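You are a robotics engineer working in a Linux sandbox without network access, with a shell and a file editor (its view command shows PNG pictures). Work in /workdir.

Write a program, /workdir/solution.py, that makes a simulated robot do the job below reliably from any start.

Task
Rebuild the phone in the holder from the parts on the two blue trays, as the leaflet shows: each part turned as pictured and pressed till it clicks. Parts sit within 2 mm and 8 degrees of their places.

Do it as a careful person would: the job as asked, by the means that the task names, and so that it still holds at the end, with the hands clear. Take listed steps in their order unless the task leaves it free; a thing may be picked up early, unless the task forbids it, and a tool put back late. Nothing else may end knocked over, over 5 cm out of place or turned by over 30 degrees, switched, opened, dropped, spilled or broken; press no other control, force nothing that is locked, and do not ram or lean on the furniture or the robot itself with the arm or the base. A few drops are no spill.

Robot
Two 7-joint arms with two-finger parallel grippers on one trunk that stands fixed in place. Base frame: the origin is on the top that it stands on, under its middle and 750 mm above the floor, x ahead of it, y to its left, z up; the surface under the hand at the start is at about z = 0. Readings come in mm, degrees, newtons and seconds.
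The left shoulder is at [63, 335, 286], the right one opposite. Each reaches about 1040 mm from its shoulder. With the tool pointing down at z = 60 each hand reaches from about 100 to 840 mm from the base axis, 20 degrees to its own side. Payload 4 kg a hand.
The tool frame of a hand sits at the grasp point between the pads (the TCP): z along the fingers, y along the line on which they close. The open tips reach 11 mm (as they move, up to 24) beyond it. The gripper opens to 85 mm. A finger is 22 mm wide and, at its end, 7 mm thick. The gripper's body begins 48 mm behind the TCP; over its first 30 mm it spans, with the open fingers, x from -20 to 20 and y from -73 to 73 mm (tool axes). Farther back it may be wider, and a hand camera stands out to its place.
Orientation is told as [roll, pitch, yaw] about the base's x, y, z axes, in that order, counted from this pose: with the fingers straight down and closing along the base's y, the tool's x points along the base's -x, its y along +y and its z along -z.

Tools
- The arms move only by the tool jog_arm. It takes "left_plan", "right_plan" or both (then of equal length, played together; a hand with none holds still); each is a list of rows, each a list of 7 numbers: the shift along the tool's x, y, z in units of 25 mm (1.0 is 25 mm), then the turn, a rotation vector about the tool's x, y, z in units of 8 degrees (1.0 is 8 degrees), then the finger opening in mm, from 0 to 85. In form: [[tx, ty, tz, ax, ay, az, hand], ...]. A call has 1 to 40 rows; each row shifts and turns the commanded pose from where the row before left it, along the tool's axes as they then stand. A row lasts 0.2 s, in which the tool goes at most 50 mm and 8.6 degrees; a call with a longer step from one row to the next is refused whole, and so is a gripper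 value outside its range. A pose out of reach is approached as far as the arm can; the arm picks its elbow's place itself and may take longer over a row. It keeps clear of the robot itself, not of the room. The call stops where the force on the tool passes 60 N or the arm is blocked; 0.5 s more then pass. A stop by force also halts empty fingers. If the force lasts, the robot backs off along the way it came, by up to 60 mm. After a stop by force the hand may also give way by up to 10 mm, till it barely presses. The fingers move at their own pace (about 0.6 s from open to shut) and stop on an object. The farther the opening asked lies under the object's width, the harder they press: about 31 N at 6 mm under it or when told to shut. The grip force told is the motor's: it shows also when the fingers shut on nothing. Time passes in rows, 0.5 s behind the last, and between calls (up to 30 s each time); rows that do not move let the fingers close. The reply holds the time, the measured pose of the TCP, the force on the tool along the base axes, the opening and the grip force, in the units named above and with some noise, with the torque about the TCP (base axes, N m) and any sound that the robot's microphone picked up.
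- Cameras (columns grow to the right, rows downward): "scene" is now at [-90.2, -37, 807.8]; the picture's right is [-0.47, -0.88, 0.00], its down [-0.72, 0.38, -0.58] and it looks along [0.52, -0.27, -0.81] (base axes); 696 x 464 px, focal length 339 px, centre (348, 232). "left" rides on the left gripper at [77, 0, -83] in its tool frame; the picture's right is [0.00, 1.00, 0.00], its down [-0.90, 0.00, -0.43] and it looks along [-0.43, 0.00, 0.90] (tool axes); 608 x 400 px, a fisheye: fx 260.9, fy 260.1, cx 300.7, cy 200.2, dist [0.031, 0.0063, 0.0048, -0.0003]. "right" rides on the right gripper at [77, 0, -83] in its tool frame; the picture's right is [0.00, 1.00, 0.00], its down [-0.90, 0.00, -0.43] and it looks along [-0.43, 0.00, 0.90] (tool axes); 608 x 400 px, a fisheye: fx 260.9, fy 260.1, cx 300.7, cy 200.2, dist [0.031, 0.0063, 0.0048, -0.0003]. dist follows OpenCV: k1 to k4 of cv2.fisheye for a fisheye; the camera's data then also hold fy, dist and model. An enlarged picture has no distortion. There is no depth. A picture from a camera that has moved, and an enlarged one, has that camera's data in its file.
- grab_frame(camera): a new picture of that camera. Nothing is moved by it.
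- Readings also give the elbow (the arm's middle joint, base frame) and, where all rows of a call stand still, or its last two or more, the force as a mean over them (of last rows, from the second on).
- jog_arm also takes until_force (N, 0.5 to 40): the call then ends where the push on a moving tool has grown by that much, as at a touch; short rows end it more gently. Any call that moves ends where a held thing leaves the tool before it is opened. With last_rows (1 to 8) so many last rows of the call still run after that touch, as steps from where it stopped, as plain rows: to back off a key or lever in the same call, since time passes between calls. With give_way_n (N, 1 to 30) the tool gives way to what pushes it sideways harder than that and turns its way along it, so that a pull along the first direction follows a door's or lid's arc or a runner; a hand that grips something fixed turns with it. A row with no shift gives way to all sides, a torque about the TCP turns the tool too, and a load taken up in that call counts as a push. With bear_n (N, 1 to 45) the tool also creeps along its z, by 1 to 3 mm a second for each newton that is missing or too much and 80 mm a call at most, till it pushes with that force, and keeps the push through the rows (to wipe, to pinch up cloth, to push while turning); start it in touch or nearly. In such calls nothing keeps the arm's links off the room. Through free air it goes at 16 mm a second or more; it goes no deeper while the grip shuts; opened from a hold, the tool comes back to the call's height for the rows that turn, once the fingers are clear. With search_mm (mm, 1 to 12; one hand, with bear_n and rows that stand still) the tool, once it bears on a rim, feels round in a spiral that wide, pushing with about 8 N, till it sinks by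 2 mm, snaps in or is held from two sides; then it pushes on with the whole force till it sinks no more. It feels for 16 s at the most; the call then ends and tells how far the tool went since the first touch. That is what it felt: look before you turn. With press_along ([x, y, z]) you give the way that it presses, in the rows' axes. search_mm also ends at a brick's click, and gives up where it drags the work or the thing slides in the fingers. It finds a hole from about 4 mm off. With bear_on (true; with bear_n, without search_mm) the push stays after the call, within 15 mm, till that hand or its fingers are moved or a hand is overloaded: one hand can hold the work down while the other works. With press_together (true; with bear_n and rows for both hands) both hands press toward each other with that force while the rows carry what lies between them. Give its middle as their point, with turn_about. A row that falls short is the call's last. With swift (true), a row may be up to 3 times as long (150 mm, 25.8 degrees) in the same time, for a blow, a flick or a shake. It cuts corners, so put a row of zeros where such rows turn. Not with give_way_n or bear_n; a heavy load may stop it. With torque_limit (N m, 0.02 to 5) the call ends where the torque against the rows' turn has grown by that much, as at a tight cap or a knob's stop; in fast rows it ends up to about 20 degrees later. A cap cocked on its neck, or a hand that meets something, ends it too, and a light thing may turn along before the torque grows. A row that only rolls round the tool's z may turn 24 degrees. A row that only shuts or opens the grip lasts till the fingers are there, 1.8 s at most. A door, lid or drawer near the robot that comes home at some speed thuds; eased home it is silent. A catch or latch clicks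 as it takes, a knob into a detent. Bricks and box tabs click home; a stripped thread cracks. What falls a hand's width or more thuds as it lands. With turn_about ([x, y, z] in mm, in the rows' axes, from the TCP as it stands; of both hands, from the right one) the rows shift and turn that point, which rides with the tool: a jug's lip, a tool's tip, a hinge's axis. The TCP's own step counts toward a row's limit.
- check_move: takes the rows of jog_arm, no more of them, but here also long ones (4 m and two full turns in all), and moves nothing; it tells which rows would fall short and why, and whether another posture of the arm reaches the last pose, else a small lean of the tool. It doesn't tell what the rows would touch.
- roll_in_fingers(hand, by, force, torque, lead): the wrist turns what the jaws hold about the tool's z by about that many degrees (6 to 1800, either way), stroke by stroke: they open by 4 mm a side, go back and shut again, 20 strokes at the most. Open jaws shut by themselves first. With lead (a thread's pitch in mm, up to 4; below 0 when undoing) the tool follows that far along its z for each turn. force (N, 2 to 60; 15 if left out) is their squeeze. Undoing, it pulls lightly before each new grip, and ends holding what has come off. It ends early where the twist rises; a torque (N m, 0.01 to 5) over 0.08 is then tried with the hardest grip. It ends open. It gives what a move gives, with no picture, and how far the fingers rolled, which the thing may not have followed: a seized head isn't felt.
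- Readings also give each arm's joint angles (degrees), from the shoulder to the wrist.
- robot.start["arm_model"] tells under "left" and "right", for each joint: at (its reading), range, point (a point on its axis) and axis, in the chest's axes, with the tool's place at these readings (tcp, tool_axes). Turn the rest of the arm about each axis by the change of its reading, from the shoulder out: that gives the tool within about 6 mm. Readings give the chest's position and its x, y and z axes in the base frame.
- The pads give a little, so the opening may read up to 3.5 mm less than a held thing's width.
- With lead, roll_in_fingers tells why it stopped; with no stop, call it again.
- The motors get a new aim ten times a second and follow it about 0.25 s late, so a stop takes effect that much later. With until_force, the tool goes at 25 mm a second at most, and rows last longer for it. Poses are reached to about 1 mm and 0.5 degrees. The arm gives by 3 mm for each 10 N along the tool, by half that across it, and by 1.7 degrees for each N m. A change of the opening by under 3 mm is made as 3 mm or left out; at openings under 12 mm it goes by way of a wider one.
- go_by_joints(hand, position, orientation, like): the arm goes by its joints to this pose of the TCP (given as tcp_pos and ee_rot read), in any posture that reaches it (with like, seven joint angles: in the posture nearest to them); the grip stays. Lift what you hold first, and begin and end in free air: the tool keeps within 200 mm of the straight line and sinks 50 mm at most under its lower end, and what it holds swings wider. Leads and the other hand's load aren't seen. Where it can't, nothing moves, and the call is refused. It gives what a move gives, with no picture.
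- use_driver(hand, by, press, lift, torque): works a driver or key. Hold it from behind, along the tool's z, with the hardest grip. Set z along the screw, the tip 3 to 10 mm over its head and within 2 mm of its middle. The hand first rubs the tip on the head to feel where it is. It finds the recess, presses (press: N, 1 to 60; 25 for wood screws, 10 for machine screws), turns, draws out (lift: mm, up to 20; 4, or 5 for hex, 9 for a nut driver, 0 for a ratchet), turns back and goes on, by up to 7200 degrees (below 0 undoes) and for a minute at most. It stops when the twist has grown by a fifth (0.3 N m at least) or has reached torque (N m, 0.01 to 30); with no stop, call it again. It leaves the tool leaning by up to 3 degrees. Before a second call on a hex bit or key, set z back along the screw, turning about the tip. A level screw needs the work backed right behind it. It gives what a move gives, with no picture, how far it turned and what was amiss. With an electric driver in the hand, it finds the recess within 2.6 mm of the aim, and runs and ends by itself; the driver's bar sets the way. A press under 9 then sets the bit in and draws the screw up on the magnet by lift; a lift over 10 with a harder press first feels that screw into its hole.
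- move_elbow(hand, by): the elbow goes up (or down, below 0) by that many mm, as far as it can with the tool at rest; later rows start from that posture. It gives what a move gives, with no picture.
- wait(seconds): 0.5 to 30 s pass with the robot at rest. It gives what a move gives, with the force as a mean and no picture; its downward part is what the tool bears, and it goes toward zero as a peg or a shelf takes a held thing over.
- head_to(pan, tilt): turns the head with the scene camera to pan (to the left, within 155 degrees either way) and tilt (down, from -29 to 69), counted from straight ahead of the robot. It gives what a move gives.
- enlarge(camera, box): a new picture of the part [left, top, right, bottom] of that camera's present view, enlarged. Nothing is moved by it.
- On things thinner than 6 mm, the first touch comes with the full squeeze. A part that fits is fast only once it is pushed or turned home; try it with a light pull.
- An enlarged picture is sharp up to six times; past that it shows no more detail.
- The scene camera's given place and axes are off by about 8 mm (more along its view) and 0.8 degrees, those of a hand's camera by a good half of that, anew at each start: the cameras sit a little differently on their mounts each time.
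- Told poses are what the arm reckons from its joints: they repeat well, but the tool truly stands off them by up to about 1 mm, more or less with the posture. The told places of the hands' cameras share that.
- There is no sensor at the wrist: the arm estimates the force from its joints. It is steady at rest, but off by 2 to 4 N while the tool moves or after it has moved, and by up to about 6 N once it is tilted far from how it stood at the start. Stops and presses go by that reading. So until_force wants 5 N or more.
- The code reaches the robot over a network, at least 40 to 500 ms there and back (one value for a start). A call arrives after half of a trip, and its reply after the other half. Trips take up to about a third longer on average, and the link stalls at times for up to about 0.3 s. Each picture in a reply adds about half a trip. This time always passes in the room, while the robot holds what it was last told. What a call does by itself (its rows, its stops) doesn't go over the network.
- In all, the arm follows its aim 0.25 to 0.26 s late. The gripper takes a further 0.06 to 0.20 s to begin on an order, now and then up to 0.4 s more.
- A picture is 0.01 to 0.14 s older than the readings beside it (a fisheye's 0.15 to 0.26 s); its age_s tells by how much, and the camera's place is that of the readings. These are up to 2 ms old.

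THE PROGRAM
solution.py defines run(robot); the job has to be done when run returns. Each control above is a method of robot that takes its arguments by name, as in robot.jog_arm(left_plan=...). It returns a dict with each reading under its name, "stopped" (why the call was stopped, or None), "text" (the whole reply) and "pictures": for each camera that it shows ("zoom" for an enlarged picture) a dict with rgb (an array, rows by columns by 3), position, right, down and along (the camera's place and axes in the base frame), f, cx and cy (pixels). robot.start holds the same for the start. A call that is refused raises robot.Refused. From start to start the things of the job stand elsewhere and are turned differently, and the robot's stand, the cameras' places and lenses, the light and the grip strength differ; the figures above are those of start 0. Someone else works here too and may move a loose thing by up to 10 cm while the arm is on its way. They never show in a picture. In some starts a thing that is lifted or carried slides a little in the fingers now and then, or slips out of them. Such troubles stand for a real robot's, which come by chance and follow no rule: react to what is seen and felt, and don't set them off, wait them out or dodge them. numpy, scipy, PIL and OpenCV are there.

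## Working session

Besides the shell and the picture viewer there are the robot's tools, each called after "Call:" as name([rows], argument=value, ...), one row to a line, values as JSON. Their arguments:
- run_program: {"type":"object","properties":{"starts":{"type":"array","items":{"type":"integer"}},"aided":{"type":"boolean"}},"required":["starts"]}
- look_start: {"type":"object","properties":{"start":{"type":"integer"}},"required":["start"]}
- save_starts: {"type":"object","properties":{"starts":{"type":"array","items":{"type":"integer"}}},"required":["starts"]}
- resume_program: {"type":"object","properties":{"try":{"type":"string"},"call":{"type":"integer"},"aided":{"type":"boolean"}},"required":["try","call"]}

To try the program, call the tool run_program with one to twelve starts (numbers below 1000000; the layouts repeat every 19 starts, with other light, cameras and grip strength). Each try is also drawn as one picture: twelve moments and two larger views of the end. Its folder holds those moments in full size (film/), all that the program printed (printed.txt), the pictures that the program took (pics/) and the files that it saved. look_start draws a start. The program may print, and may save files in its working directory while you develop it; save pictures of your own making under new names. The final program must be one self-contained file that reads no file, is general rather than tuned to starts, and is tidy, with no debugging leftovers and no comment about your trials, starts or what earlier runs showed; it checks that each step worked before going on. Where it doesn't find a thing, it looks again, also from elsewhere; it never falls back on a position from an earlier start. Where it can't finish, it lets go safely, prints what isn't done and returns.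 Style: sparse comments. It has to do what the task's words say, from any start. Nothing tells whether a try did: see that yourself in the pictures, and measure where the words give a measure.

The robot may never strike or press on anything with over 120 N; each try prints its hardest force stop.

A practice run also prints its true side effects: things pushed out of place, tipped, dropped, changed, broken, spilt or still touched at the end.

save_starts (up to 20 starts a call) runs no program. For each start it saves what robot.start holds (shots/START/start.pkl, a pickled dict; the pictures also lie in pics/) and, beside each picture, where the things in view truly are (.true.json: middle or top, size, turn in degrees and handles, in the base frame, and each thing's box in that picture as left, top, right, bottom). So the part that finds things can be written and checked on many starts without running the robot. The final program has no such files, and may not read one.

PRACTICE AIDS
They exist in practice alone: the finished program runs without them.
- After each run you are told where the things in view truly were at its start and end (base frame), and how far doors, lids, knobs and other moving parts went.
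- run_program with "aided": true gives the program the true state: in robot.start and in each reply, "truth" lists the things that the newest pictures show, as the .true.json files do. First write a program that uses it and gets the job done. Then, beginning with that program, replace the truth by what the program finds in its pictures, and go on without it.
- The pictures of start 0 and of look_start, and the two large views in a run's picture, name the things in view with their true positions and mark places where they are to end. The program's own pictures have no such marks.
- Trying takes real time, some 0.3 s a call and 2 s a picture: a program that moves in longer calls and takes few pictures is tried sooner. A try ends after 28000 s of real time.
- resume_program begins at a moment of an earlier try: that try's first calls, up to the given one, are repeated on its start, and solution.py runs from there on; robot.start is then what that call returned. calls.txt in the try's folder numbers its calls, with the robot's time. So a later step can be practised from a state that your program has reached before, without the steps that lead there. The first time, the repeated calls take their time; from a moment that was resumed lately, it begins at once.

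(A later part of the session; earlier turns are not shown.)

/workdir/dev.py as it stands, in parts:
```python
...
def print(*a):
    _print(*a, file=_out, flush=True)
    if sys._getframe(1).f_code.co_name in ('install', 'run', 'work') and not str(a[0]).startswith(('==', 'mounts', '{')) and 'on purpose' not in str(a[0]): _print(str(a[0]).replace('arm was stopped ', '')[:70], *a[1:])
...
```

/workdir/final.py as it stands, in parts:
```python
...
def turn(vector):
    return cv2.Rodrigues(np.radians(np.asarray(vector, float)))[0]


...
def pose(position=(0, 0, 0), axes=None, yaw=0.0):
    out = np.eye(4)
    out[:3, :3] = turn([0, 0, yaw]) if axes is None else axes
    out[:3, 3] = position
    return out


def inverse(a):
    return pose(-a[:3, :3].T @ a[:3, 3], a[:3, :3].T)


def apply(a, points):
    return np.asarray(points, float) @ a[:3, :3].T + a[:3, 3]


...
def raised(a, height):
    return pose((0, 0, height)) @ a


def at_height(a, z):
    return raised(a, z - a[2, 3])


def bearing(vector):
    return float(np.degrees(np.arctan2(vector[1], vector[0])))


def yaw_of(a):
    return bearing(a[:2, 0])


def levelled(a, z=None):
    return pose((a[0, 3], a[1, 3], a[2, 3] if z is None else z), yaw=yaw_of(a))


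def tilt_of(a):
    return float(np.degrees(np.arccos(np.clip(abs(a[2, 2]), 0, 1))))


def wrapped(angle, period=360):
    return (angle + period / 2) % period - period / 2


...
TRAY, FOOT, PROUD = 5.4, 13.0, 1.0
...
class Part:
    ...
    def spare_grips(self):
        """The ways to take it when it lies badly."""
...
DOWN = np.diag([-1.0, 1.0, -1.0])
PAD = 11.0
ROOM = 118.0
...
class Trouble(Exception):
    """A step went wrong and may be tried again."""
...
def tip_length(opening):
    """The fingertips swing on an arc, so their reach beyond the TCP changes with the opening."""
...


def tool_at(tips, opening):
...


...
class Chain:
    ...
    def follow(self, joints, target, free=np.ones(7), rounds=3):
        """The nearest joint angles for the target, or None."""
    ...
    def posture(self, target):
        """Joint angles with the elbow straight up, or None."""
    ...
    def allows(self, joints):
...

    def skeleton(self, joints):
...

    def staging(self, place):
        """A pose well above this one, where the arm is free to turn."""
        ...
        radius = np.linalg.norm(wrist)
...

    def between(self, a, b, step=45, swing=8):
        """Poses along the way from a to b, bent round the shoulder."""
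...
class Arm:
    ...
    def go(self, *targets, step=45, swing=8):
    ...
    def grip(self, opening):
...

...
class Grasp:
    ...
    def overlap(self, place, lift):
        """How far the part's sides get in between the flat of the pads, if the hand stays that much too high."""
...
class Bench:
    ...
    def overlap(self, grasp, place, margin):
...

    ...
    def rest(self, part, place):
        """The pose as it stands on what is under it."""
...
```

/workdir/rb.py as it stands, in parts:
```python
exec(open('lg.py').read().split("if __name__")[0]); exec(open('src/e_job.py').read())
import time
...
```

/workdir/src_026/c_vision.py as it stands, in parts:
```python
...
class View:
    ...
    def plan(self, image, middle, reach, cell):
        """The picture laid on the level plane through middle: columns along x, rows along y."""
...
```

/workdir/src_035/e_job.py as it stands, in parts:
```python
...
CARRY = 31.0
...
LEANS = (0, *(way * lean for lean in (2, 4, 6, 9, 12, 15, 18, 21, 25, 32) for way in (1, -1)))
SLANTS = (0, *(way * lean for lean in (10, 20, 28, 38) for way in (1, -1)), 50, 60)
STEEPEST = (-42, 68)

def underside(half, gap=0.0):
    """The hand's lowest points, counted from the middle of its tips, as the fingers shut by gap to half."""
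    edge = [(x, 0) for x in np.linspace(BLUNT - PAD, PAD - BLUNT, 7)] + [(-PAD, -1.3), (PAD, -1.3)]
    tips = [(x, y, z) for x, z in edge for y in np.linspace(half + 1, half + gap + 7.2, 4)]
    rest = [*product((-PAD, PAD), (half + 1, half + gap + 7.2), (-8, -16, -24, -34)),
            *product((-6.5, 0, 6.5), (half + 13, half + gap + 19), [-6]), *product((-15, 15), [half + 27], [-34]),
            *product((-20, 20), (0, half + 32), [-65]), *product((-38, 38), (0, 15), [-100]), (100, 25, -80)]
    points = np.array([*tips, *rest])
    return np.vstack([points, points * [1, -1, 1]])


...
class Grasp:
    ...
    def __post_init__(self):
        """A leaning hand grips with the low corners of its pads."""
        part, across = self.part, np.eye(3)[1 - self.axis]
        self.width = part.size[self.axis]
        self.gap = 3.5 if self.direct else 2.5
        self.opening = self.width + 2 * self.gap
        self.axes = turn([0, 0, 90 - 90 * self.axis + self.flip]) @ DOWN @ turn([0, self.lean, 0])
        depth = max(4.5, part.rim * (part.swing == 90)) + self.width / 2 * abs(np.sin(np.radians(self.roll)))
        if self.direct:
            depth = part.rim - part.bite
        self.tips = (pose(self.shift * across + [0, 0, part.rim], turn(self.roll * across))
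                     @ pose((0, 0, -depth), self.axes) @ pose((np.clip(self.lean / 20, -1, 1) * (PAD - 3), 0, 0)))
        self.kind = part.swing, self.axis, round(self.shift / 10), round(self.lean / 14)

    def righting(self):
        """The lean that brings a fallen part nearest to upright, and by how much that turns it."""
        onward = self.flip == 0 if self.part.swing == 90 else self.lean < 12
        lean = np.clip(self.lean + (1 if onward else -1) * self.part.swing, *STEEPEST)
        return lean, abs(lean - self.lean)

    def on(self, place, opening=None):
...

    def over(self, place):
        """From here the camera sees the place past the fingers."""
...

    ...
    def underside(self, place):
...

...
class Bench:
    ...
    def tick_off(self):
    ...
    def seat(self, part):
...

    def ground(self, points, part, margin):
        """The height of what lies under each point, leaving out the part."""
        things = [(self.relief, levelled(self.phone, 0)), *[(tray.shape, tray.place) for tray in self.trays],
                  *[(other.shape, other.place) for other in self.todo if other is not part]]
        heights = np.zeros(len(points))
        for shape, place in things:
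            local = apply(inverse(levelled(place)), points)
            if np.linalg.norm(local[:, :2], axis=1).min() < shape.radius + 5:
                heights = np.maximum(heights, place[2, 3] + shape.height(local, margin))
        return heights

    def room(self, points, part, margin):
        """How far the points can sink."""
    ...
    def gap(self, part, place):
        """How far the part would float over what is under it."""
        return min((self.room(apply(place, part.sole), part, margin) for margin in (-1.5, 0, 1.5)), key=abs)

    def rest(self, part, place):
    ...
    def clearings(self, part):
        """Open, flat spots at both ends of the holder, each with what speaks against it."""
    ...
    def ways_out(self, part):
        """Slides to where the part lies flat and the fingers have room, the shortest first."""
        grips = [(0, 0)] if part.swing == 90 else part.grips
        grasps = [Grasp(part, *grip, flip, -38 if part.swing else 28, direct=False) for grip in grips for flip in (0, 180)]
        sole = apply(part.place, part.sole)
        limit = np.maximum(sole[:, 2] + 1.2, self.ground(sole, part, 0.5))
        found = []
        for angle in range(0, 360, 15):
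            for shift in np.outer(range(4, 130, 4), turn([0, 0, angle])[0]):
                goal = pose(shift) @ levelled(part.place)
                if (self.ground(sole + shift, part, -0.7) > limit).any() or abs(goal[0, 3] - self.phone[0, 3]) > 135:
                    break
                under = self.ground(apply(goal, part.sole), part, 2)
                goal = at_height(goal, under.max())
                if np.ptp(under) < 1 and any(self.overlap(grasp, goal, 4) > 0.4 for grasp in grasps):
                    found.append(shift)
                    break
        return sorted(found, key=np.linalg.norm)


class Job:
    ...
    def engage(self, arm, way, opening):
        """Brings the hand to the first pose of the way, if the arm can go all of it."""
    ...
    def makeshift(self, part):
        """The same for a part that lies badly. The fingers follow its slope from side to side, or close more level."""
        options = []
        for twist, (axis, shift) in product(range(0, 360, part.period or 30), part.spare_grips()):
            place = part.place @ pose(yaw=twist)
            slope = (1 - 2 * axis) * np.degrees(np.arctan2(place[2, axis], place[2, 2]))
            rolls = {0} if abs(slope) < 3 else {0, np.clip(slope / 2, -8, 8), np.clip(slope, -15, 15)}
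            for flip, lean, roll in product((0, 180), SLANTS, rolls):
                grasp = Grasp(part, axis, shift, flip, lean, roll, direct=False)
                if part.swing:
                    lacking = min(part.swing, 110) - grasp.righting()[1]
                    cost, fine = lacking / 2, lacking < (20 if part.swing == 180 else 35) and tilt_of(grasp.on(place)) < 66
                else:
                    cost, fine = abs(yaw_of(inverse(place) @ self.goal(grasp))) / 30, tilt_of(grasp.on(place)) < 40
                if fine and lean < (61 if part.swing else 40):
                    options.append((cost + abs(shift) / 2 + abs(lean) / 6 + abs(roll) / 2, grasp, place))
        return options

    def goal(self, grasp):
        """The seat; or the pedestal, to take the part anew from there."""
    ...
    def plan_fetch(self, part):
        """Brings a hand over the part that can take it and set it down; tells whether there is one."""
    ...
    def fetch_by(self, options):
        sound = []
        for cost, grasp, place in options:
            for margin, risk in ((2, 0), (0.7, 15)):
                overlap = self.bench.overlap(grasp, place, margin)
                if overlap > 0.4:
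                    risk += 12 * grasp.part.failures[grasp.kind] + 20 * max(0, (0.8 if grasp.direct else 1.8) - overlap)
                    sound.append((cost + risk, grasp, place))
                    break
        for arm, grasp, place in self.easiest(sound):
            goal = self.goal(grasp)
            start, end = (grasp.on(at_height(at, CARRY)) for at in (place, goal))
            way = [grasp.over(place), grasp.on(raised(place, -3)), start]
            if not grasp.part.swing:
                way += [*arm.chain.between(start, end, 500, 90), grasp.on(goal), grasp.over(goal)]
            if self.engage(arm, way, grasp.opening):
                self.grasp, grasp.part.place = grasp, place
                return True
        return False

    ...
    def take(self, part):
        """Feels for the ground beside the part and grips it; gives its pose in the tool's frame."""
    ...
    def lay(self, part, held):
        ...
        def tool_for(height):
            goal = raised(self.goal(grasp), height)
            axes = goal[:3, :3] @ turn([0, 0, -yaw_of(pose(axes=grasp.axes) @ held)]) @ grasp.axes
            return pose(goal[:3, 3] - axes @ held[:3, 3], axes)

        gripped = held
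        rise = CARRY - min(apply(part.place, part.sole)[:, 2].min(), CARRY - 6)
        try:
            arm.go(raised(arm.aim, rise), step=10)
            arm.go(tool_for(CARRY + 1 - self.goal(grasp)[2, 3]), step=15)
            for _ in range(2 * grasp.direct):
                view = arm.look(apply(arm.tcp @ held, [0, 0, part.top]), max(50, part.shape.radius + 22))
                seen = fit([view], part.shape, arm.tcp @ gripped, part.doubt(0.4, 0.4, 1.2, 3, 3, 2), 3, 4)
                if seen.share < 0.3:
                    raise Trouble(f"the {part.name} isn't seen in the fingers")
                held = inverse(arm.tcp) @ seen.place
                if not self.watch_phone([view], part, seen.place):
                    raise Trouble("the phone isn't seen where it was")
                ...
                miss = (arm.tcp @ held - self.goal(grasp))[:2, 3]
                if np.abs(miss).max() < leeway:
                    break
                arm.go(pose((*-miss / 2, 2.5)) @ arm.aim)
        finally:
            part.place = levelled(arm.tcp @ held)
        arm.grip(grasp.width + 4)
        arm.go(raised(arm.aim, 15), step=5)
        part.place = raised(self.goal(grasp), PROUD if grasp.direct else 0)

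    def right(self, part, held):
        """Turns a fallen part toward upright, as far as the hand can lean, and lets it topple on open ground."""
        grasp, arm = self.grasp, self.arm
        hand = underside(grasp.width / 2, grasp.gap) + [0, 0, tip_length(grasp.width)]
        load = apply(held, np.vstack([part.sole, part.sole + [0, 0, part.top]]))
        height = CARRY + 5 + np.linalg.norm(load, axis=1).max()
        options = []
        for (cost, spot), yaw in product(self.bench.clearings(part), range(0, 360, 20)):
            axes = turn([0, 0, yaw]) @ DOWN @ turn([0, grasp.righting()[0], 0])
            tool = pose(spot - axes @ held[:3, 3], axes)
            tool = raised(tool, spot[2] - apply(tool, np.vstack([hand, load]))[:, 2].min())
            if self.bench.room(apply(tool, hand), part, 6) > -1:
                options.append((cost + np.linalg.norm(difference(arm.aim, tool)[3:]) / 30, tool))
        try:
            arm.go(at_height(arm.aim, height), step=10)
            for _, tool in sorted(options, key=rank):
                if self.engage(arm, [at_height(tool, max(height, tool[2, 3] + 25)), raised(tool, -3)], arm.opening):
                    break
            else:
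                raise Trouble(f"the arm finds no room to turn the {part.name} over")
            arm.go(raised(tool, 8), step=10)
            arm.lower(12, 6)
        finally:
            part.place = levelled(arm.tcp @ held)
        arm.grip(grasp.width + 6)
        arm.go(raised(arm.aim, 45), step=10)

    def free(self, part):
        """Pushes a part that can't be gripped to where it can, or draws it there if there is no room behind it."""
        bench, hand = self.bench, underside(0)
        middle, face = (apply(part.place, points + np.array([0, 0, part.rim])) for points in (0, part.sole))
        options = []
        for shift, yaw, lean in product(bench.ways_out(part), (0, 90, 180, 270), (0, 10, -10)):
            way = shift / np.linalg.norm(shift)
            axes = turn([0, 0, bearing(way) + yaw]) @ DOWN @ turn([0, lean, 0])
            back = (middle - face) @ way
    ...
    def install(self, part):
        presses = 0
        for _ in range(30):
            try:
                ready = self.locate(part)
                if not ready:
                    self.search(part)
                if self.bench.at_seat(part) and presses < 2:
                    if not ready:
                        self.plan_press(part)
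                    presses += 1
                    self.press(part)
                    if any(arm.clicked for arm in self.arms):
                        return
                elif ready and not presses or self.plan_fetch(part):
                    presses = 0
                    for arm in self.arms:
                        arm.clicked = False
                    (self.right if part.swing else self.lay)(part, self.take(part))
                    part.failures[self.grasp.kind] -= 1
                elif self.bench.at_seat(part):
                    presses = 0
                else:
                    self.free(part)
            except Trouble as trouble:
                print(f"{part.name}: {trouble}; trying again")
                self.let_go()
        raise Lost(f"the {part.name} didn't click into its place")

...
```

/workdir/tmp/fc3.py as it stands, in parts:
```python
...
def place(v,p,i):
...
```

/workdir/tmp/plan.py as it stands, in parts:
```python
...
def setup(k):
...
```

View /workdir/tmp/a.png

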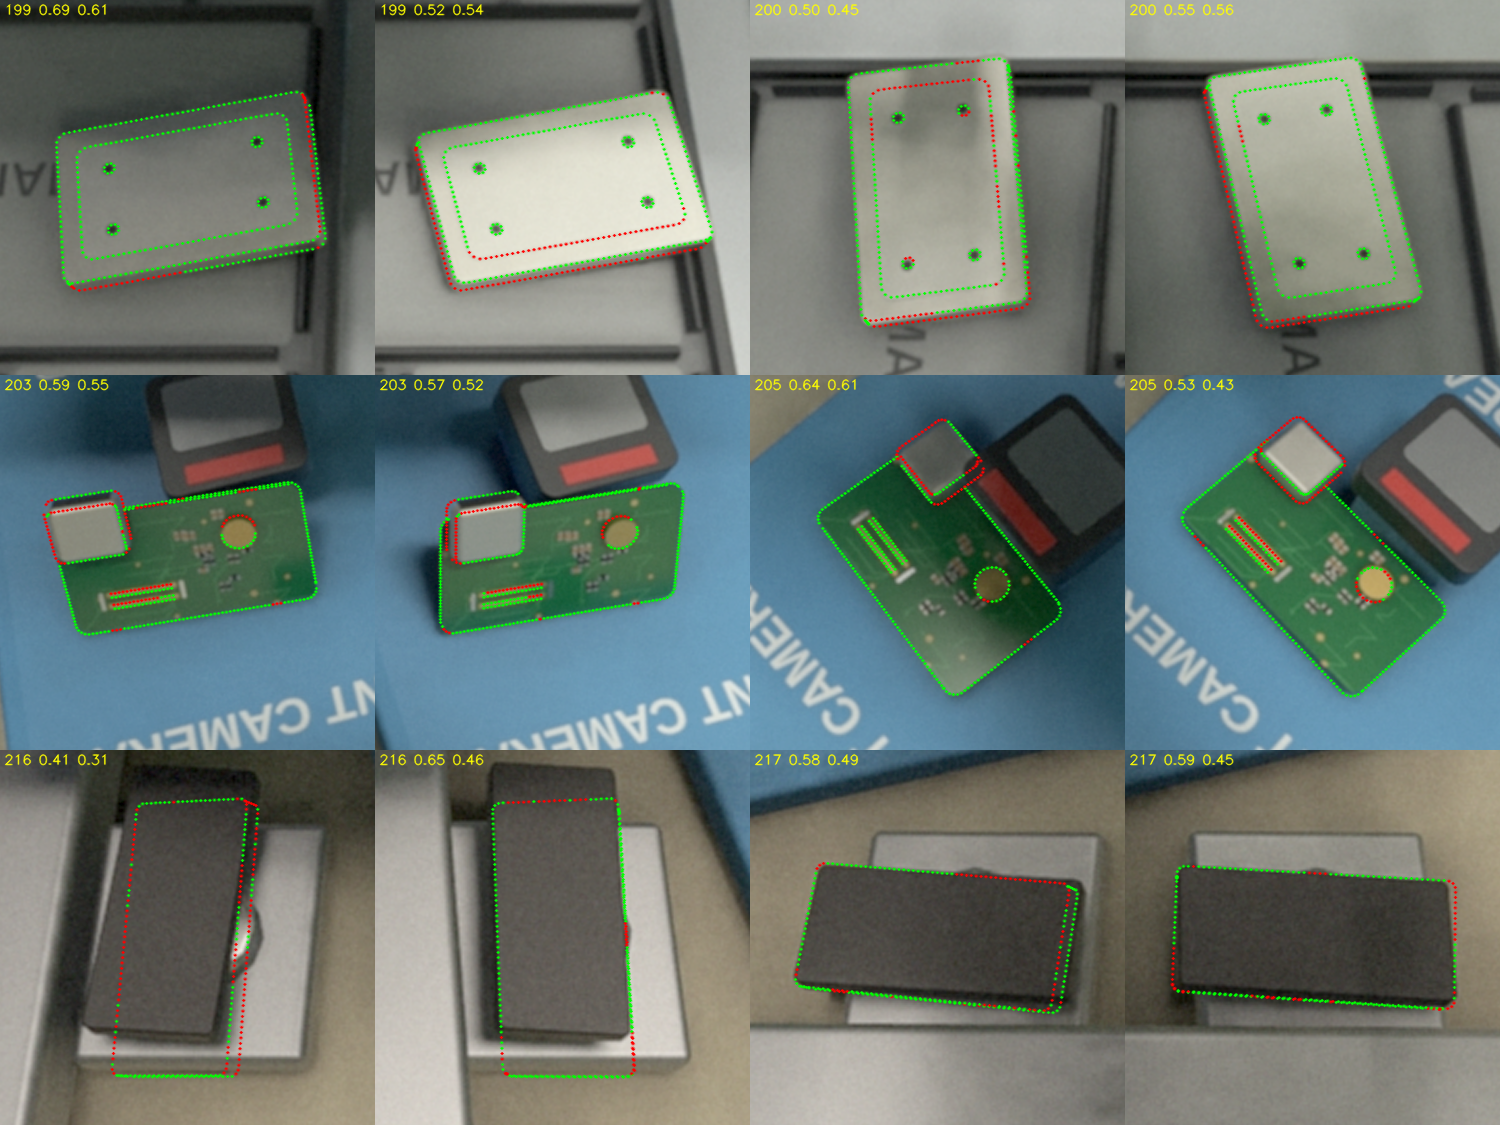

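```bash
cd /workdir && cat > tmp/u2.py <<'E'
__name__='x'; exec(open('tmp/plan.py').read())
from collections import Counter
def why(arm,targets,joints):
    here=targets[0]; lane = max(arm.outward * arm.chain.shoulder[1], arm.outward * arm.rest[1, 3]) + 15
    for n,target in enumerate(targets):
        for step in arm.chain.between(here, target, 70, 15):
            joints = arm.chain.follow(joints, step)
            if joints is None: return f'ik{n}'
            if not arm.chain.allows(joints): return f'lim{n}_{np.flatnonzero((joints<arm.chain.limits[0])|(joints>arm.chain.limits[1]))+1}'
            sk = arm.chain.skeleton(joints); x,y,z=sk.T
            if (arm.outward * y[:20]).max() > lane: return 'lane'
            if cdist(sk, arm.neighbour).min() < ROOM: return 'neigh'
            if ((x - 0.4 * z > arm.front) & (z < 330)).any(): return 'front'
        here=target
    return 'OK'
for k in map(int,sys.argv[1:]):
    r,j,b=setup(k); print('layout',k,b.phone[:2,3])
    for arm in j.arms:
      for dx in (-125,125):
        out=[]
        for yaw in range(0,360,30):
            axes = turn([0, 0, yaw]) @ DOWN @ turn([0, 70, 0]); tool=tool_at(pose(b.phone[:3,3]+[dx,0,15],axes),10)
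            way=[raised(tool,45),tool]; st=arm.chain.staging(way[0]); q=arm.chain.posture(st)
            out.append(f"{bearing(axes[:,2]):.0f}:"+('nopost' if q is None else why(arm,[st]+way,q)))
        print(arm.side,dx,' '.join(out))
E
python tmp/u2.py 9 3 1
```

```text
layout 9 [297. -49.]
left -125 180:front -150:lim1_[7] -120:lim0_[7] -90:lim0_[4 7] -60:lim0_[4 7] -30:lim0_[7] -0:neigh 30:neigh 60:lim0_[6] 90:lim0_[6 7] 120:lim0_[6 7] 150:lim0_[6]
left 125 180:lim0_[6] -150:front -120:front -90:lim1_[7] -60:lim0_[4 7] -30:lim0_[4 7] -0:lim1_[7] 30:OK 60:lim1_[6] 90:lim0_[6] 120:lim0_[6 7] 150:lim0_[6 7]
right -125 180:front -150:lim0_[6] -120:lim0_[6 7] -90:lim0_[6 7] -60:neigh -30:neigh -0:lim0_[7] 30:lim0_[7] 60:neigh 90:lim0_[4 7] 120:lim0_[7] 150:lim1_[7]
right 125 180:lim0_[6] -150:lim0_[6 7] -120:lim0_[6] -90:lim0_[6] -60:OK -30:lim2_[7] -0:OK 30:lim0_[4] 60:lim0_[4] 90:lim0_[7] 120:front 150:lim0_[6]
layout 3 [ 297. -349.]
left -125 180:ik1 -150:front -120:OK -90:OK -60:neigh -30:neigh -0:neigh 30:neigh 60:lim0_[6] 90:lim0_[6 7] 120:lim0_[6] 150:lim0_[6]
left 125 180:lim0_[6] -150:front -120:front -90:front -60:OK -30:OK -0:neigh 30:neigh 60:lim0_[6] 90:lim0_[6] 120:lim0_[6 7] 150:lim0_[6]
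right -125 180:lim0_[7] -150:lim0_[7] -120:lim0_[7] -90:lim0_[7] -60:lim0_[7] -30:lim0_[7] -0:lim0_[1 7] 30:lim0_[7] 60:lim0_[7] 90:lim0_[7] 120:lim0_[7] 150:lim0_[7]
right 125 180:lim0_[6 7] -150:lim0_[6] -120:front -90:lim2_[7] -60:lim0_[7] -30:lim0_[4] -0:lim0_[4] 30:lim1_[4] 60:lim0_[7] 90:lim2_[7] 120:lim0_[6] 150:lim0_[6]
layout 1 [297. 101.]
left -125 180:lim1_[7] -150:lim0_[7] -120:lim0_[7] -90:lim0_[7] -60:lim0_[7] -30:lim0_[7] -0:lim0_[7] 30:lim0_[7] 60:neigh 90:lim0_[6 7] 120:lim0_[6 7] 150:lim0_[7]
left 125 180:lim0_[6] -150:lim0_[6] -120:front -90:lim1_[7] -60:lim0_[4 7] -30:lim0_[4] -0:lim0_[4 7] 30:lim1_[7] 60:OK 90:lim0_[6] 120:lim0_[6] 150:lim0_[6 7]
right -125 180:front -150:lim0_[6] -120:lim0_[6 7] -90:lim0_[6 7] -60:lim0_[6] -30:neigh -0:neigh 30:neigh 60:lim0_[4] 90:lim0_[4] 120:OK 150:OK
right 125 180:lim0_[6] -150:lim0_[6 7] -120:lim0_[6 7] -90:lim0_[6] -60:lim0_[6] -30:OK -0:lim1_[7] 30:OK 60:OK 90:front 120:front 150:front
```

```bash
cd /workdir && cat > tmp/u3.py <<'E'
exec(open('tmp/u2.py').read().split('for k in map(int')[0])
for k in map(int,sys.argv[1:]):
    r,j,b=setup(k); print('layout',k,b.phone[:2,3])
    for arm in j.arms:
      for dx,dy in ((-125,0),(0,90),(0,-90),(125,0)):
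        out=[]
        for lean in (-55,-45,-38,38,50,60,70):
          s=''
          for yaw in range(0,360,20):
            axes = turn([0, 0, yaw+(180 if lean>0 else 0)]) @ DOWN @ turn([0, lean, 0]); tool=tool_at(pose(b.phone[:3,3]+[dx,dy,15],axes),10)
            way=[raised(tool,45),tool]; st=arm.chain.staging(way[0]); q=arm.chain.posture(st)
            s+='.' if q is None else '#' if why(arm,[st]+way,q)=='OK' else '.'
          out.append(s)
        print(arm.side[0],f'{dx:4d} {dy:3d}',' '.join(out))
E
python tmp/u3.py 9 3 1 16
```

```text
layout 9 [297. -49.]
l -125   0 ........#####..... ......#######..... .....########..... .......#####...... .......####....... ........###....... ..................
l    0  90 ..###.......##.... ..######...###.... ##############.... .####...#####..... ..###............. ...##............. ...#..............
l    0 -90 ............###.#. ...........####.#. .#..#...#########. .#..#...#########. ............#..#.. ............#..... ..................
l  125   0 ####..........##.# #####.........##.# #####.........#### #####.........#### ####............#. .###.............. .##...............
r -125   0 ......#########... .......########... .......########... ........###....... .........#........ .................. ..................
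r    0  90 ......#.........#. .....###......###. .##.############## ......#####...#### ......#.........#. .................. .....#............
r    0 -90 ......#.....#####. ......##...######. .....############# ......###....####. ..............##.. ..............#... ..................
r  125   0 ..............#### #..##.........#### ##.##.........#### ..#...........#### ..............#### ...............##. #...#..........##.
layout 3 [ 297. -349.]
l -125   0 ..........####.... ..........####.... ..........####.... ..........###..... ..........####.... ..........###..... ...........##.#...
l    0  90 ............#####. ...........######. ..........#####... ..........#####... ............#####. ............#..#.. ...............#..
l    0 -90 ............####.. ............###... ............####.. ............####.. ............####.. ............####.. .............##...
l  125   0 ..............#.## ..............#### ..............#.## ..............#### ..............#### ..............#### ...............##.
r -125   0 ...############... ....##########.... .....########..... .................. .................. .................. ..................
r    0  90 ....###.....####.. ....####...#####.. .....###########.. .................. .................. .................. ..................
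r    0 -90 ..#####.....##.... ..######...###.... ..############.... ....#......##..... .................. .................. ..................
r  125   0 ...##.........##.. ...##.........##.. ..###.........##.. ....#.........#... ....#.........#... .................. ..................
layout 1 [297. 101.]
l -125   0 ....#########..... ....########...... ....########...... .........#........ .................. .................. ..................
l    0  90 ...####.....##.... ..######...###.... ..############.... ...###....##...... .................. .................. ..................
l    0 -90 ..###.......##.... ..####.....###.... .#############...# .####...#####..... ..###............. ...#.............. ..................
l  125   0 .####.........#... #####.........#... #####.........##.. .####............. ..###............. ..###............. ...#..............
r -125   0 .......####....... .....#######...... ...#.########..... .......#####...... .......####....... ........##........ ......#...........
r    0  90 .....##........... ..#.####.......... ..########........ ..########........ ...##.#........... ...##.#........... ...###............
r    0 -90 ......#........##. .#...###......###. .#...############# ......#####...#### ..............###. .................. .....#............
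r  125   0 #..............### ##..#..........### #####.........#### #####.........#### #.##...........### #.##............## .####...........##
layout 16 [ 247. -299.]
l -125   0 .........#####.... .........#####.... .........####..... .................. .........####..... ..........##...... ...........#......
l    0  90 ............####.. ...........#####.. ........########.. ........########.. ............#.#... ............#.#... ..............#...
l    0 -90 ............##.#.. ...........####... ...........####... ...........####... ............####.. ............####.. ..............#...
l  125   0 ..............#.## ..............#### ..............#### ..............#### ..............#### ...............##. ...............#..
r -125   0 ......########.... ......#########... ........######.... .................. .................. .................. ..................
r    0  90 .....##.....####.. .....###...#####.. ......##########.. .................. .................. .................. ..................
r    0 -90 .....##.....###... ...#####...###.... ...###########.... .................. .................. .................. ..................
r  125   0 ...##.........##.. ...##.........##.. ...##.........##.. ..............#... .................. .................. ..................
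```

```bash
cd /workdir && cat > tmp/u4.py <<'E'
__name__='x'; exec(open('tmp/plan.py').read())
r,j,b=setup(9)
for p in b.todo:
    for p.aspect in p.aspects:
        pl=pose((430,-50,0))
        print(p.name[:9],p.swing,p.size.round(),round(p.rim,1),' | '.join(' '.join(f'{b.overlap(Grasp(p,*g,0,l,direct=False),pl,2):.1f}' for l in (0,10,20,28,38,45,55,-38,-45)) for g in {(a,0) for a,_ in p.spare_grips()}))
    p.aspect=p.aspects[0]
E
python tmp/u4.py
```

```text
earpiece 0 [12.  9.] 4.6 2.4 2.4 2.5 2.7 2.7 2.7 2.9 -6.0 -16.3 | 2.4 2.1 2.5 2.7 2.8 2.5 2.1 2.8 -2.6
earpiece 180 [12.  9.] 4.5 2.4 2.4 2.5 2.7 2.7 2.7 2.9 -6.0 -16.3 | 2.4 2.1 2.5 2.7 2.8 2.5 2.1 2.8 -2.6
earpiece 90 [12.  5.] 8.9 6.8 6.0 6.0 5.9 4.9 4.1 2.9 4.9 -1.1
earpiece 90 [9. 5.] 12.0 9.9 8.8 7.9 8.2 7.3 6.2 4.6 7.3 1.0
front cam 0 [10. 10.] 4.5 2.4 2.2 2.5 2.6 2.7 2.8 2.8 -6.5 -16.2 | 2.4 2.2 2.5 2.6 2.7 2.8 2.8 2.7 -2.4
front cam 180 [10. 10.] 4.5 2.4 2.2 2.5 2.6 2.7 2.8 2.8 -6.5 -16.2 | 2.4 2.2 2.5 2.6 2.7 2.8 2.8 2.7 -2.4
front cam 90 [10.  5.] 9.8 7.7 7.0 6.7 6.6 5.8 5.0 3.7 5.8 -0.2
rear came 0 [24. 13.] 4.6 2.4 2.4 2.5 2.7 2.7 2.8 2.9 -6.0 -16.2 | 2.4 2.4 2.5 2.7 2.8 2.8 2.9 2.8 -2.3
rear came 180 [24. 13.] 4.5 2.4 2.4 2.5 2.7 2.7 2.8 2.9 -6.0 -16.2 | 2.4 2.4 2.5 2.7 2.8 2.8 2.9 2.8 -2.3
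rear came 90 [24.  5.] 12.8 10.7 9.6 7.9 8.8 7.8 6.6 4.8 7.8 1.4
main boar 0 [52. 32.] 2.0 -0.1 0.1 0.4 0.6 0.9 1.0 1.0 -7.9 -18.0 | -0.1 0.3 0.5 0.7 1.0 1.0 0.9 1.0 -4.2
main boar 180 [52. 32.] 2.0 -0.1 0.1 0.4 0.6 0.9 1.0 1.0 -7.9 -18.0 | -0.1 0.3 0.5 0.7 1.0 1.0 0.9 1.0 -4.2
shield ca 0 [24. 15.] 2.4 0.2 0.5 0.8 1.0 1.1 1.1 1.3 -7.6 -17.9 | 0.2 0.5 0.8 1.1 1.2 1.2 1.3 1.2 -3.9
shield ca 180 [24. 15.] 2.3 0.2 0.5 0.8 1.0 1.1 1.1 1.3 -7.6 -17.9 | 0.2 0.5 0.8 1.1 1.2 1.2 1.3 1.2 -3.9
shield ca 90 [24.  2.] 14.9 11.0 9.6 8.1 9.9 9.1 7.7 5.6 9.1 2.5
charging  0 [30. 17.] 2.0 -0.1 0.2 0.4 0.7 0.9 0.9 0.9 -8.0 -18.1 | -0.1 0.2 0.6 0.8 1.0 0.9 1.1 1.0 -4.2
charging  180 [30. 17.] 2.0 -0.1 0.2 0.4 0.7 0.9 0.9 0.9 -8.0 -18.1 | -0.1 0.2 0.6 0.8 1.0 0.9 1.1 1.0 -4.2
charging  90 [30.  2.] 16.9 11.0 9.8 8.7 10.8 9.1 7.9 6.5 9.1 3.9
loudspeak 0 [18. 17.] 5.0 2.4 2.8 2.7 2.9 3.1 3.1 3.3 -5.7 -15.9 | 2.4 2.8 2.7 2.9 3.1 3.1 3.2 3.1 -2.1
loudspeak 180 [18. 17.] 5.0 2.4 2.8 2.7 2.9 3.1 3.1 3.3 -5.7 -15.9 | 2.4 2.8 2.7 2.9 3.1 3.1 3.2 3.1 -2.1
loudspeak 90 [18.  5.] 17.0 11.0 10.2 9.1 11.0 9.4 8.1 6.7 9.4 4.2
loudspeak 90 [17.  5.] 18.4 11.0 10.4 9.6 10.9 8.5 7.1 5.6 8.5 5.2
vibration 0 [11. 11.] 4.0 1.9 1.0 1.3 1.0 0.4 -0.2 -0.8 0.4 -5.3
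vibration 180 [11. 11.] 3.9 1.8 1.0 1.3 1.0 0.4 -0.2 -0.8 0.4 -5.3
vibration 90 [11.  4.] 10.9 8.8 7.8 6.6 7.2 5.9 4.8 3.2 5.9 -0.4
sim reade 0 [12. 26.] 3.4 1.2 1.3 1.6 1.8 1.9 2.0 2.0 -6.9 -17.0 | 1.2 1.4 1.6 1.7 1.8 1.9 1.9 1.8 -3.2
sim reade 180 [12. 26.] 3.3 1.2 1.3 1.6 1.8 1.9 2.0 2.0 -6.9 -17.0 | 1.2 1.4 1.6 1.7 1.8 1.9 1.9 1.8 -3.2
sim reade 90 [26.  3.] 11.9 9.8 8.8 7.8 8.2 7.2 6.1 4.5 7.2 0.9
slim batt 0 [39. 50.] 5.1 2.4 2.9 2.7 2.7 2.9 3.2 3.2 -5.7 -15.8 | 2.4 2.9 2.5 3.0 2.9 3.1 3.1 2.9 -2.0
slim batt 180 [39. 50.] 5.1 2.4 2.9 2.7 2.7 2.9 3.2 3.2 -5.7 -15.8 | 2.4 2.9 2.5 3.0 2.9 3.1 3.1 2.9 -2.0
flex stri 0 [12. 58.] 3.4 1.3 1.4 1.4 1.9 1.7 1.5 1.9 1.7 -3.6
flex stri 180 [12. 58.] 3.4 1.3 1.4 1.4 1.9 1.7 1.5 1.9 1.7 -3.6
flex stri 90 [58.  3.] 12.1 4.2 3.9 4.3 4.3 3.6 3.1 2.1 3.6 1.7
port brac 0 [30. 11.] 5.0 2.4 2.8 2.7 2.8 2.9 2.9 3.1 -5.7 -16.1 | 2.4 2.7 2.7 3.0 3.1 3.1 2.9 3.1 -2.0
port brac 180 [30. 11.] 5.0 2.4 2.8 2.7 2.8 2.9 2.9 3.1 -5.7 -16.1 | 2.4 2.7 2.7 3.0 3.1 3.1 2.9 3.1 -2.0
port brac 90 [30.  5.] 10.8 8.7 7.9 7.5 7.4 6.4 5.4 3.9 6.4 0.2
board cov 0 [51. 31.] 5.0 2.4 2.8 2.5 3.0 2.8 3.1 3.0 -5.8 -15.9 | 2.4 2.8 2.6 2.8 2.9 3.0 3.2 2.9 -2.1
board cov 180 [51. 31.] 5.0 2.4 2.8 2.5 3.0 2.8 3.1 3.0 -5.8 -15.9 | 2.4 2.8 2.6 2.8 2.9 3.0 3.2 2.9 -2.1
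teal back 0 [ 60. 128.] 5.9 -8.2 -6.8 -5.9 -5.0 -5.2 -5.0 -4.6 -5.2 -5.0
teal back 180 [ 60. 128.] 5.9 -8.2 -6.8 -5.9 -5.0 -5.2 -5.0 -4.6 -5.2 -5.0
```

```bash
cd /workdir && grep -n -B14 -A8 "fell short" runs/036_start9/log.txt | cut -c1-400; grep -n "heard" runs/036_start9/log.txt | cut -c1-200 | head; grep -n -A12 "INSPECT.*v7 " runs/036_start9/log.txt | cut -c1-220
```

```text
631-2801 l _lay.grip tips [ 270.54 -212.21   31.39] F [0.2 2.3 2.3] w 20.4 0.0  
632-flex strip: dropped on purpose; trying again
633-2802 l let_go.grip tips [ 270.54 -212.21   31.64] F [0.3 2.2 2.2] w 25.2 0.0  
634-  not located [ 245.78 -197.99   30.85] yaw -99.5 tilt 0.0
635-SEARCH
636-   v164 survey d [0. 0. 0. 0. 0. 0.] z 0.00 share 0.00 n 0
637-   v164 survey d [ 0.47 -1.26 -0.71 -0.11  0.08 -0.16] z -0.71 share 0.59 n 1573
638-   v164 watch_phone d [ 1.09  0.    1.24  0.01  0.17 -0.02] z 0.80 share 0.79 n 210
639-  INSPECT [ 245.78 -197.99] v164 0.75 s0 [ 245. -208.   13.] t14 | -0.05 s0 [ 214. -233.   11.] t36 14.8s
640-  FOUND s0 [ 245.38 -207.55   13.63] yaw -104.9 tilt 13.7
641-  grasp ('left', 0, 29, -10, 0, False, 'flex strip') ov 2.29 [ 69.  47.  -4.  78.   0.  57. 123.] 0.4s
642-2829 l take.lower tips [ 222.6  -202.02   17.32] F [1.1 2.3 4.3] w 16.8 0.6 STOP 
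643-   v166 take d [-0.24 -1.18  0.2   0.06 -0.04 -0.05] z 12.13 share 0.77 n 402
644-2834 l take.grip tips [ 222.79 -200.96   18.25] F [0.6 0.8 2.2] w 12.0 19.8  
645:flex strip: the left arm didn't arrive (it fell short); trying again
646-2846 l let_go.lower tips [ 222.36 -244.87    7.32] F [-0.2  1.3  5.6] w 12.0 20.0 STOP 
647-2848 l let_go.grip tips [ 222.31 -244.52    7.3 ] F [-1.4 -0.2  4.4] w 17.2 0.0  
648-  not located [ 218.45 -270.81   32.85] yaw -16.8 tilt 0.0
649-SEARCH
650-   v167 survey d [0. 0. 0. 0. 0. 0.] z 0.00 share 0.00 n 0
651-   v167 survey d [-0.    1.27  0.28 -0.15 -0.2   0.08] z 0.28 share 0.39 n 1610
652-   v167 watch_phone d [0. 0. 0. 0. 0. 0.] z -0.44 share 0.00 n 0
653-  INSPECT [ 218.45 -270.81] v167 0.83 s0 [ 214. -271.   11.] t12 | 0.00 s0 [ 206. -241.   17.] t46 | -0.38 s0 [ 215. -282.    3.] t45 11.6s
23:  INSPECT [320.85  23.78] v7 0.67 s180 [333.  30.  -1.] t1 | 0.67 s180 [333.  30.  -1.] t1 | 0.21 s180 [314.  -4.   0.] t17 16.9s
24-    truth [333.0, 31.0, 2.0] -75.0 180
25-  FOUND s180 [332.69  30.18   0.  ] yaw -74.4 tilt 0.0
26-  grasp ('right', 1, 0, -28, 0, False, 'earpiece') ov 2.67 [   7.   42.  -40.  117.   -3.   18. -108.] 1.0s
27-86 r take.lower tips [330.71  36.88   5.15] F [-1.7 -0.6  0.3] w 13.7 0.1 STOP 
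28-   v9 take d [ 1.83  0.55 -0.04  0.05 -0.44 -0.63] z 0.95 share 0.77 n 117
29-96 r take.grip tips [331.45  35.38   5.13] F [ 0.4 -1.2  1.2] w 8.8 24.3  
30-106 r right.lower tips [418.92  28.58  10.22] F [0.4 0.3 1.7] w 8.8 24.4 STOP 
31-108 r right.grip tips [418.85  28.72  10.23] F [0.4 0.8 0.6] w 14.7 0.0  
32-  RIGHTED (np.int64(68), np.int64(96)) [420.59  25.71  17.87] [  78.   78.   18.   50.   32.  100. -136.] 0.8s
33-  not located [420.59  25.71  17.87] yaw 119.5 tilt 0.0
34-SEARCH
35-   v10 survey d [0. 0. 0. 0. 0. 0.] z 0.00 share 0.00 n 0
```

```bash
cd /workdir && python - <<'E'
s=open('src/e_job.py').read()
def rep(a,b,n=1):
    global s
    assert s.count(a)==n,(a,s.count(a)); s=s.replace(a,b)
rep("""for way in (1, -1)), 50, 60)
STEEPEST = (-42, 68)""","""for way in (1, -1)), 46, 55)""")
rep("""*product((-20, 20), (0, half + 32), [-65]), *product((-38, 38), (0, 15), [-100]), (100, 25, -80)]""",
"""*product((-20, 20), np.linspace(6, half + 32, 4), [-65]), *product((-38, 38), (5, 15), [-100]),
            *product([100], (5, 15, 25), [-80])]""")
rep("""        self.tips = (pose(self.shift * across + [0, 0, part.rim], turn(self.roll * across))
                     @ pose((0, 0, -depth), self.axes) @ pose((np.clip(self.lean / 20, -1, 1) * (PAD - 3), 0, 0)))
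""","""        corner = np.clip(self.lean / 20, -1, 1) * (PAD - 3 if part.period else PAD - 1)
        self.tips = (pose(self.shift * across + [0, 0, part.rim], turn(self.roll * across))
                     @ pose((0, 0, -depth), self.axes) @ pose((corner, 0, 0)))
""")
rep('''        """The lean that brings a fallen part nearest to upright, and by how much that turns it."""
        onward = self.flip == 0 if self.part.swing == 90 else self.lean < 12
        lean = np.clip(self.lean + (1 if onward else -1) * self.part.swing, *STEEPEST)
        return lean, abs(lean - self.lean)
''','''        """The lean at which a fallen part lands upright; or on its side, if it is thick and lies face down."""
        part = self.part
        onward = self.flip == 0 if part.swing == 90 else self.lean <= 0
        square = part.swing == 90 or part.period and part.rim > 0.24 * part.size[1 - self.axis]
        return self.lean + (88 if square else 112) * (1 if onward else -1)
''')
rep('''    def ground(self, points, part, margin):
        """The height of what lies under each point, leaving out the part."""''','''    def ground(self, points, part, margin, ceiling=np.inf):
        """The height of what lies under each point, leaving out the part and those that stand above the ceiling."""''')
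rep("""for other in self.todo if other is not part]]
        heights""","""for other in self.todo if other is not part and other.place[2, 3] < ceiling]]
        heights""")
rep('''        return min((self.room(apply(place, part.sole), part, margin) for margin in (-1.5, 0, 1.5)), key=abs)
''','''        sole = apply(place, part.sole)
        return min(((sole[:, 2] - self.ground(sole, part, margin, sole[:, 2].max() + 2)).min()
                    for margin in (-1.5, 0, 1.5)), key=abs)
''')
rep("""flip, -38 if part.swing else 28, direct=False)""","""flip, 28, direct=False)""")
rep("""self.ground(sole, part, 0.5))
        found""","""self.ground(sole, part, 0.5))
        found""")
rep("""                if part.swing:
                    lacking = min(part.swing, 110) - grasp.righting()[1]
                    cost, fine = lacking / 2, lacking < (20 if part.swing == 180 else 35) and tilt_of(grasp.on(place)) < 66
                else:
                    cost, fine = abs(yaw_of(inverse(place) @ self.goal(grasp))) / 30, tilt_of(grasp.on(place)) < 40
                if fine and lean < (61 if part.swing else 40):
                    options.append((cost + abs(shift) / 2 + abs(lean) / 6 + abs(roll) / 2, grasp, place))
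""","""                if part.swing:
                    cost = 3 * max(0, abs(grasp.righting() - 5) - (65 if part.swing == 90 else 47))
                else:
                    cost = abs(yaw_of(inverse(place) @ self.goal(grasp))) / 30
                if max(lean, tilt_of(grasp.on(place))) < (60 if part.swing else 40):
                    options.append((cost + abs(shift) / 2 + abs(lean) / 6 + abs(roll) / 2, grasp, place))
""")
rep("""            if not grasp.part.swing:
                way += [*arm.chain.between(start, end, 500, 90), grasp.on(goal), grasp.over(goal)]
""","""            grasp.detour = arm.chain.between(start, end, 500, 100)[:-1]
            if not grasp.part.swing:
                way += [*grasp.detour, end, grasp.on(goal), grasp.over(goal)]
""")
rep("""            arm.go(tool_for(CARRY + 1 - self.goal(grasp)[2, 3]), step=15)""","""            arm.go(*grasp.detour, tool_for(CARRY + 1 - self.goal(grasp)[2, 3]), step=15)""")
rep("""        self.kind = part.swing, self.axis, round(self.shift / 10), round(self.lean / 14)
""","""        self.kind = part.swing, self.axis, round(self.shift / 10), round(self.lean / 14)
        self.detour = []
""")
a=s.index("    def right(self, part, held):"); b=s.index("    def free(self, part):")
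s=s[:a]+'''    def right(self, part, held):
        """Turns a fallen part toward upright, as far as the hand can lean, and lets go of it just over open ground."""
        grasp, arm = self.grasp, self.arm
        load = apply(held, np.vstack([part.sole, part.sole + [0, 0, part.top]]))
        body = np.vstack([load, underside(grasp.width / 2, 3) + [0, 0, tip_length(grasp.width)]])
        height = CARRY + 5 + np.linalg.norm(load, axis=1).max()
        leans, options = np.clip(grasp.righting(), -58, 70) * np.array([1, 0.88, 0.76, 0.55, 0]), []
        for (cost, spot), yaw, lean in product(self.bench.clearings(part), range(0, 360, 20), leans):
            axes = turn([0, 0, yaw]) @ DOWN @ turn([0, lean, 0])
            tool = pose(spot - axes @ held[:3, 3], axes)
            tool = raised(tool, 1 - self.bench.room(apply(tool, body), part, 5))
            fall = apply(tool, load)[:, 2].min() - spot[2]
            cost += abs(lean - leans[0]) + max(0, fall - 12) / 2 + abs(wrapped(yaw_of(tool) - yaw_of(arm.aim))) / 60
            options.append((cost, tool))
        try:
            arm.go(at_height(arm.aim, height), step=10)
            for _, tool in sorted(options, key=rank):
                if self.engage(arm, [at_height(tool, max(height, tool[2, 3] + 25)), tool], arm.opening):
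                    break
            else:
                raise Trouble(f"the arm finds no room to turn the {part.name} over")
            arm.go(raised(tool, 9), step=10)
            arm.lower(9, 6)
        finally:
            part.place = levelled(arm.tcp @ held)
        arm.grip(grasp.width + 6)
        arm.go(raised(arm.aim, 45), step=10)

'''+s[b:]
rep("""                    (self.right if part.swing else self.lay)(part, self.take(part))
                    part.failures[self.grasp.kind] -= 1
""","""                    (self.right if part.swing else self.lay)(part, self.take(part))
""")
rep("""        part.place = raised(self.goal(grasp), PROUD if grasp.direct else 0)
""","""        part.place = raised(self.goal(grasp), PROUD if grasp.direct else 0)
        part.failures[grasp.kind] -= 1
""")
open('src/e_job.py','w').write(s)
E
./build.sh dev.py
cat > tmp/u5.py <<'E'
__name__='x'; exec(open('tmp/plan.py').read())
rng=np.random.default_rng(int(sys.argv[1]))
def lower(self,depth,force,briskly=0): self.go(raised(self.aim,-depth)); return True
Arm.lower=lower
for n in range(int(sys.argv[2])):
    k=rng.integers(19); r,j,b=setup(k); idx=rng.choice([0,1,2,4,5,6,7,8,10,11,3,9])
    for _ in range(idx): b.todo[0].place=b.seat(b.todo[0]); b.tick_off()
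    p=b.todo[0]; a,e=p.place[:3,3].copy(),b.seat(p)[:3,3]; p.aspect=p.aspects[rng.choice([1,1,len(p.aspects)-1])]
    for _ in range(200):
        pl=pose(a+(e-a)*rng.uniform(.1,.9)+rng.normal(0,12,3),yaw=rng.uniform(0,360)); h=b.ground(apply(pl,p.sole),p,.3)
        if np.ptp(h)<.5: break
    p.place=at_height(pl,h.max()); out=f'{k:2d} {p.name[:9]} s{p.swing} z{h.max():.0f}'; t=time.time()
    try:
        for step in range(2):
            if not j.plan_fetch(p):
                out+=f' nofetch ways {len(b.ways_out(p))}'; break
            g,arm=j.grasp,j.arm; arm.go(g.on(p.place)); held=inverse(arm.tcp)@p.place; t1=time.time()-t; n0=r.swings
            rel=[]; og=arm.grip; arm.grip=lambda o:rel.append(arm.tcp); j.right(p,held); del arm.grip
            at=rel[0]@held; turned=np.degrees(np.arccos(at[2,2])); fall=apply(at,np.vstack([p.sole,p.sole+[0,0,p.top]]))[:,2].min()
            out+=f' | {arm.side[0]} ax{g.axis} lean {g.lean} want {abs(g.righting()-g.lean)} turn {turned:.0f} fall {fall:.0f} at {(at-b.phone)[:2,3]} {"*"*(r.swings-n0)} {t1:.0f}+{time.time()-t-t1:.0f}s'; t=time.time()
            if abs(g.righting()-g.lean)==88 and p.swing==180 and turned>75:
                p.aspect=p.aspects[2]; p.place=pose((*at[:2,3],0),yaw=bearing(-at[:2,2])+90)
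            elif p.swing==180 and turned<95: p.place=levelled(at,0)
            else: break
    except Trouble as e: out+=' FAIL '+str(e)
    print(out,f'gap {r.gap:.0f} mast {r.mast:.0f}',flush=True)
E
(timeout 500 python tmp/u5.py 1 16 > tmp/a1.txt 2>&1 & timeout 500 python tmp/u5.py 2 16 > tmp/a2.txt 2>&1; wait); cat tmp/a1.txt tmp/a2.txt
```

```text
 8 vibration s90 z5 | r ax0 lean -20 want 88 turn 80 fall 16 at [-135.   45.]  0+5s gap 162 mast 89
18 shield ca s180 z5 | l ax1 lean -38 want 112 turn 108 fall 14 at [120.  75.] * 5+5s gap 213 mast 104
 2 slim batt s180 z0 | r ax1 lean 55 want 112 turn 105 fall 13 at [135. -90.] * 3+4s gap 231 mast 186
18 vibration s180 z5 | r ax0 lean -38 want 112 turn 76 fall 10 at [-120.   15.] * 1+9s | r ax0 lean -38 want 112 turn 76 fall 9 at [-120.   15.]  1+8s gap 237 mast 124
 3 loudspeak s90 z0 FAIL the arm finds no room to turn the loudspeaker over gap 455 mast 316
16 port brac s90 z0 | l ax0 lean 28 want 88 turn 72 fall 22 at [-135.   15.]  0+4s gap 117 mast 151
17 front cam s180 z0 | l ax1 lean 46 want 88 turn 88 fall 17 at [120.  60.] * 8+3s | l ax0 lean -10 want 88 turn 80 fall 19 at [135.  45.]  0+4s gap 178 mast 112
18 slim batt s180 z5 | r ax0 lean -38 want 112 turn 108 fall 15 at [135. -45.]  3+4s gap 267 mast 104
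 5 slim batt s180 z5 | r ax0 lean -38 want 112 turn 108 fall 1 at [135. -90.] * 4+3s gap 305 mast 123
15 front cam s180 z0 | l ax1 lean 46 want 88 turn 88 fall 15 at [120.  75.] * 5+4s | r ax0 lean -10 want 88 turn 72 fall 12 at [120.  75.]  0+7s gap 246 mast 94
12 flex stri s180 z5 | l ax0 lean -38 want 112 turn 108 fall 17 at [135. -60.] * 1+4s gap 124 mast 117
18 flex stri s180 z5 | r ax0 lean -38 want 112 turn 108 fall 17 at [135.  45.] * 1+4s gap 237 mast 154
17 flex stri s180 z5 | l ax0 lean -28 want 112 turn 98 fall 18 at [120. -75.] * 0+4s gap 94 mast 85
 2 slim batt s180 z5 | l ax0 lean 55 want 112 turn 105 fall 16 at [135. -75.]  3+3s gap 149 mast 180
 0 main boar s180 z20 | l ax0 lean 55 want 112 turn 105 fall 17 at [120. -75.] * 4+6s gap 187 mast 231
 5 sim reade s90 z0 | l ax0 lean -20 want 88 turn 72 fall 14 at [-120.    0.] * 0+10s gap 305 mast 234
15 shield ca s180 z5 | l ax0 lean 46 want 112 turn 90 fall 12 at [120.  90.] * 4+5s | l ax0 lean 55 want 112 turn 105 fall 25 at [120.  90.] * 4+5s gap 267 mast 260
 5 main boar s180 z13 | r ax1 lean 55 want 112 turn 112 fall 23 at [135. -90.] * 2+4s gap 190 mast 103
 2 vibration s90 z5 | r ax0 lean -20 want 88 turn 80 fall 16 at [-135.   60.] * 0+6s gap 204 mast 229
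 0 loudspeak s180 z5 | r ax0 lean -38 want 88 turn 88 fall 7 at [120.  30.]  2+4s | r ax0 lean -10 want 88 turn 80 fall 23 at [135.  15.] * 0+6s gap 262 mast 142
 4 earpiece s90 z18 | l ax0 lean -20 want 88 turn 88 fall 16 at [120.  30.] * 0+6s gap 125 mast 140
17 charging  s180 z5 | l ax1 lean -28 want 112 turn 98 fall 10 at [120.  60.] * 1+4s gap 185 mast 135
10 slim batt s180 z0 | l ax1 lean 55 want 112 turn 112 fall 28 at [-135.  -45.] * 3+4s gap 105 mast 209
 3 loudspeak s180 z0 | l ax0 lean -38 want 88 turn 88 fall 11 at [-120.   75.]  2+5s | l ax0 lean 0 want 88 turn 70 fall 9 at [-120.   75.]  0+4s gap 97 mast 112
 9 flex stri s90 z0 | l ax0 lean -20 want 88 turn 88 fall 16 at [120. -90.] * 0+3s gap 116 mast 123
 9 shield ca s180 z5 | r ax0 lean -38 want 112 turn 108 fall 11 at [120.  90.] * 5+5s gap 198 mast 104
 5 flex stri s180 z5 | r ax0 lean -38 want 112 turn 108 fall 17 at [135. -75.] * 0+4s gap 243 mast 103
10 charging  s180 z0 | l ax1 lean 46 want 112 turn 90 fall 17 at [-135.   45.]  2+5s | l ax1 lean 55 want 112 turn 98 fall 15 at [-135.   45.] * 1+5s gap 112 mast 202
 7 port brac s180 z5 | l ax0 lean -38 want 88 turn 88 fall 10 at [-135.   60.] * 2+4s | l ax0 lean -10 want 88 turn 72 fall 12 at [-135.   60.]  0+5s gap 287 mast 99
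18 charging  s180 z5 | l ax0 lean 55 want 112 turn 98 fall 14 at [-135.    0.] * 2+5s gap 208 mast 203
14 front cam s90 z0 | r ax0 lean -10 want 88 turn 80 fall 21 at [135.  15.] * 0+5s gap 461 mast 316
 5 charging  s180 z5 | r ax0 lean 55 want 112 turn 98 fall 14 at [-120.   60.] * 1+5s gap 166 mast 185
```

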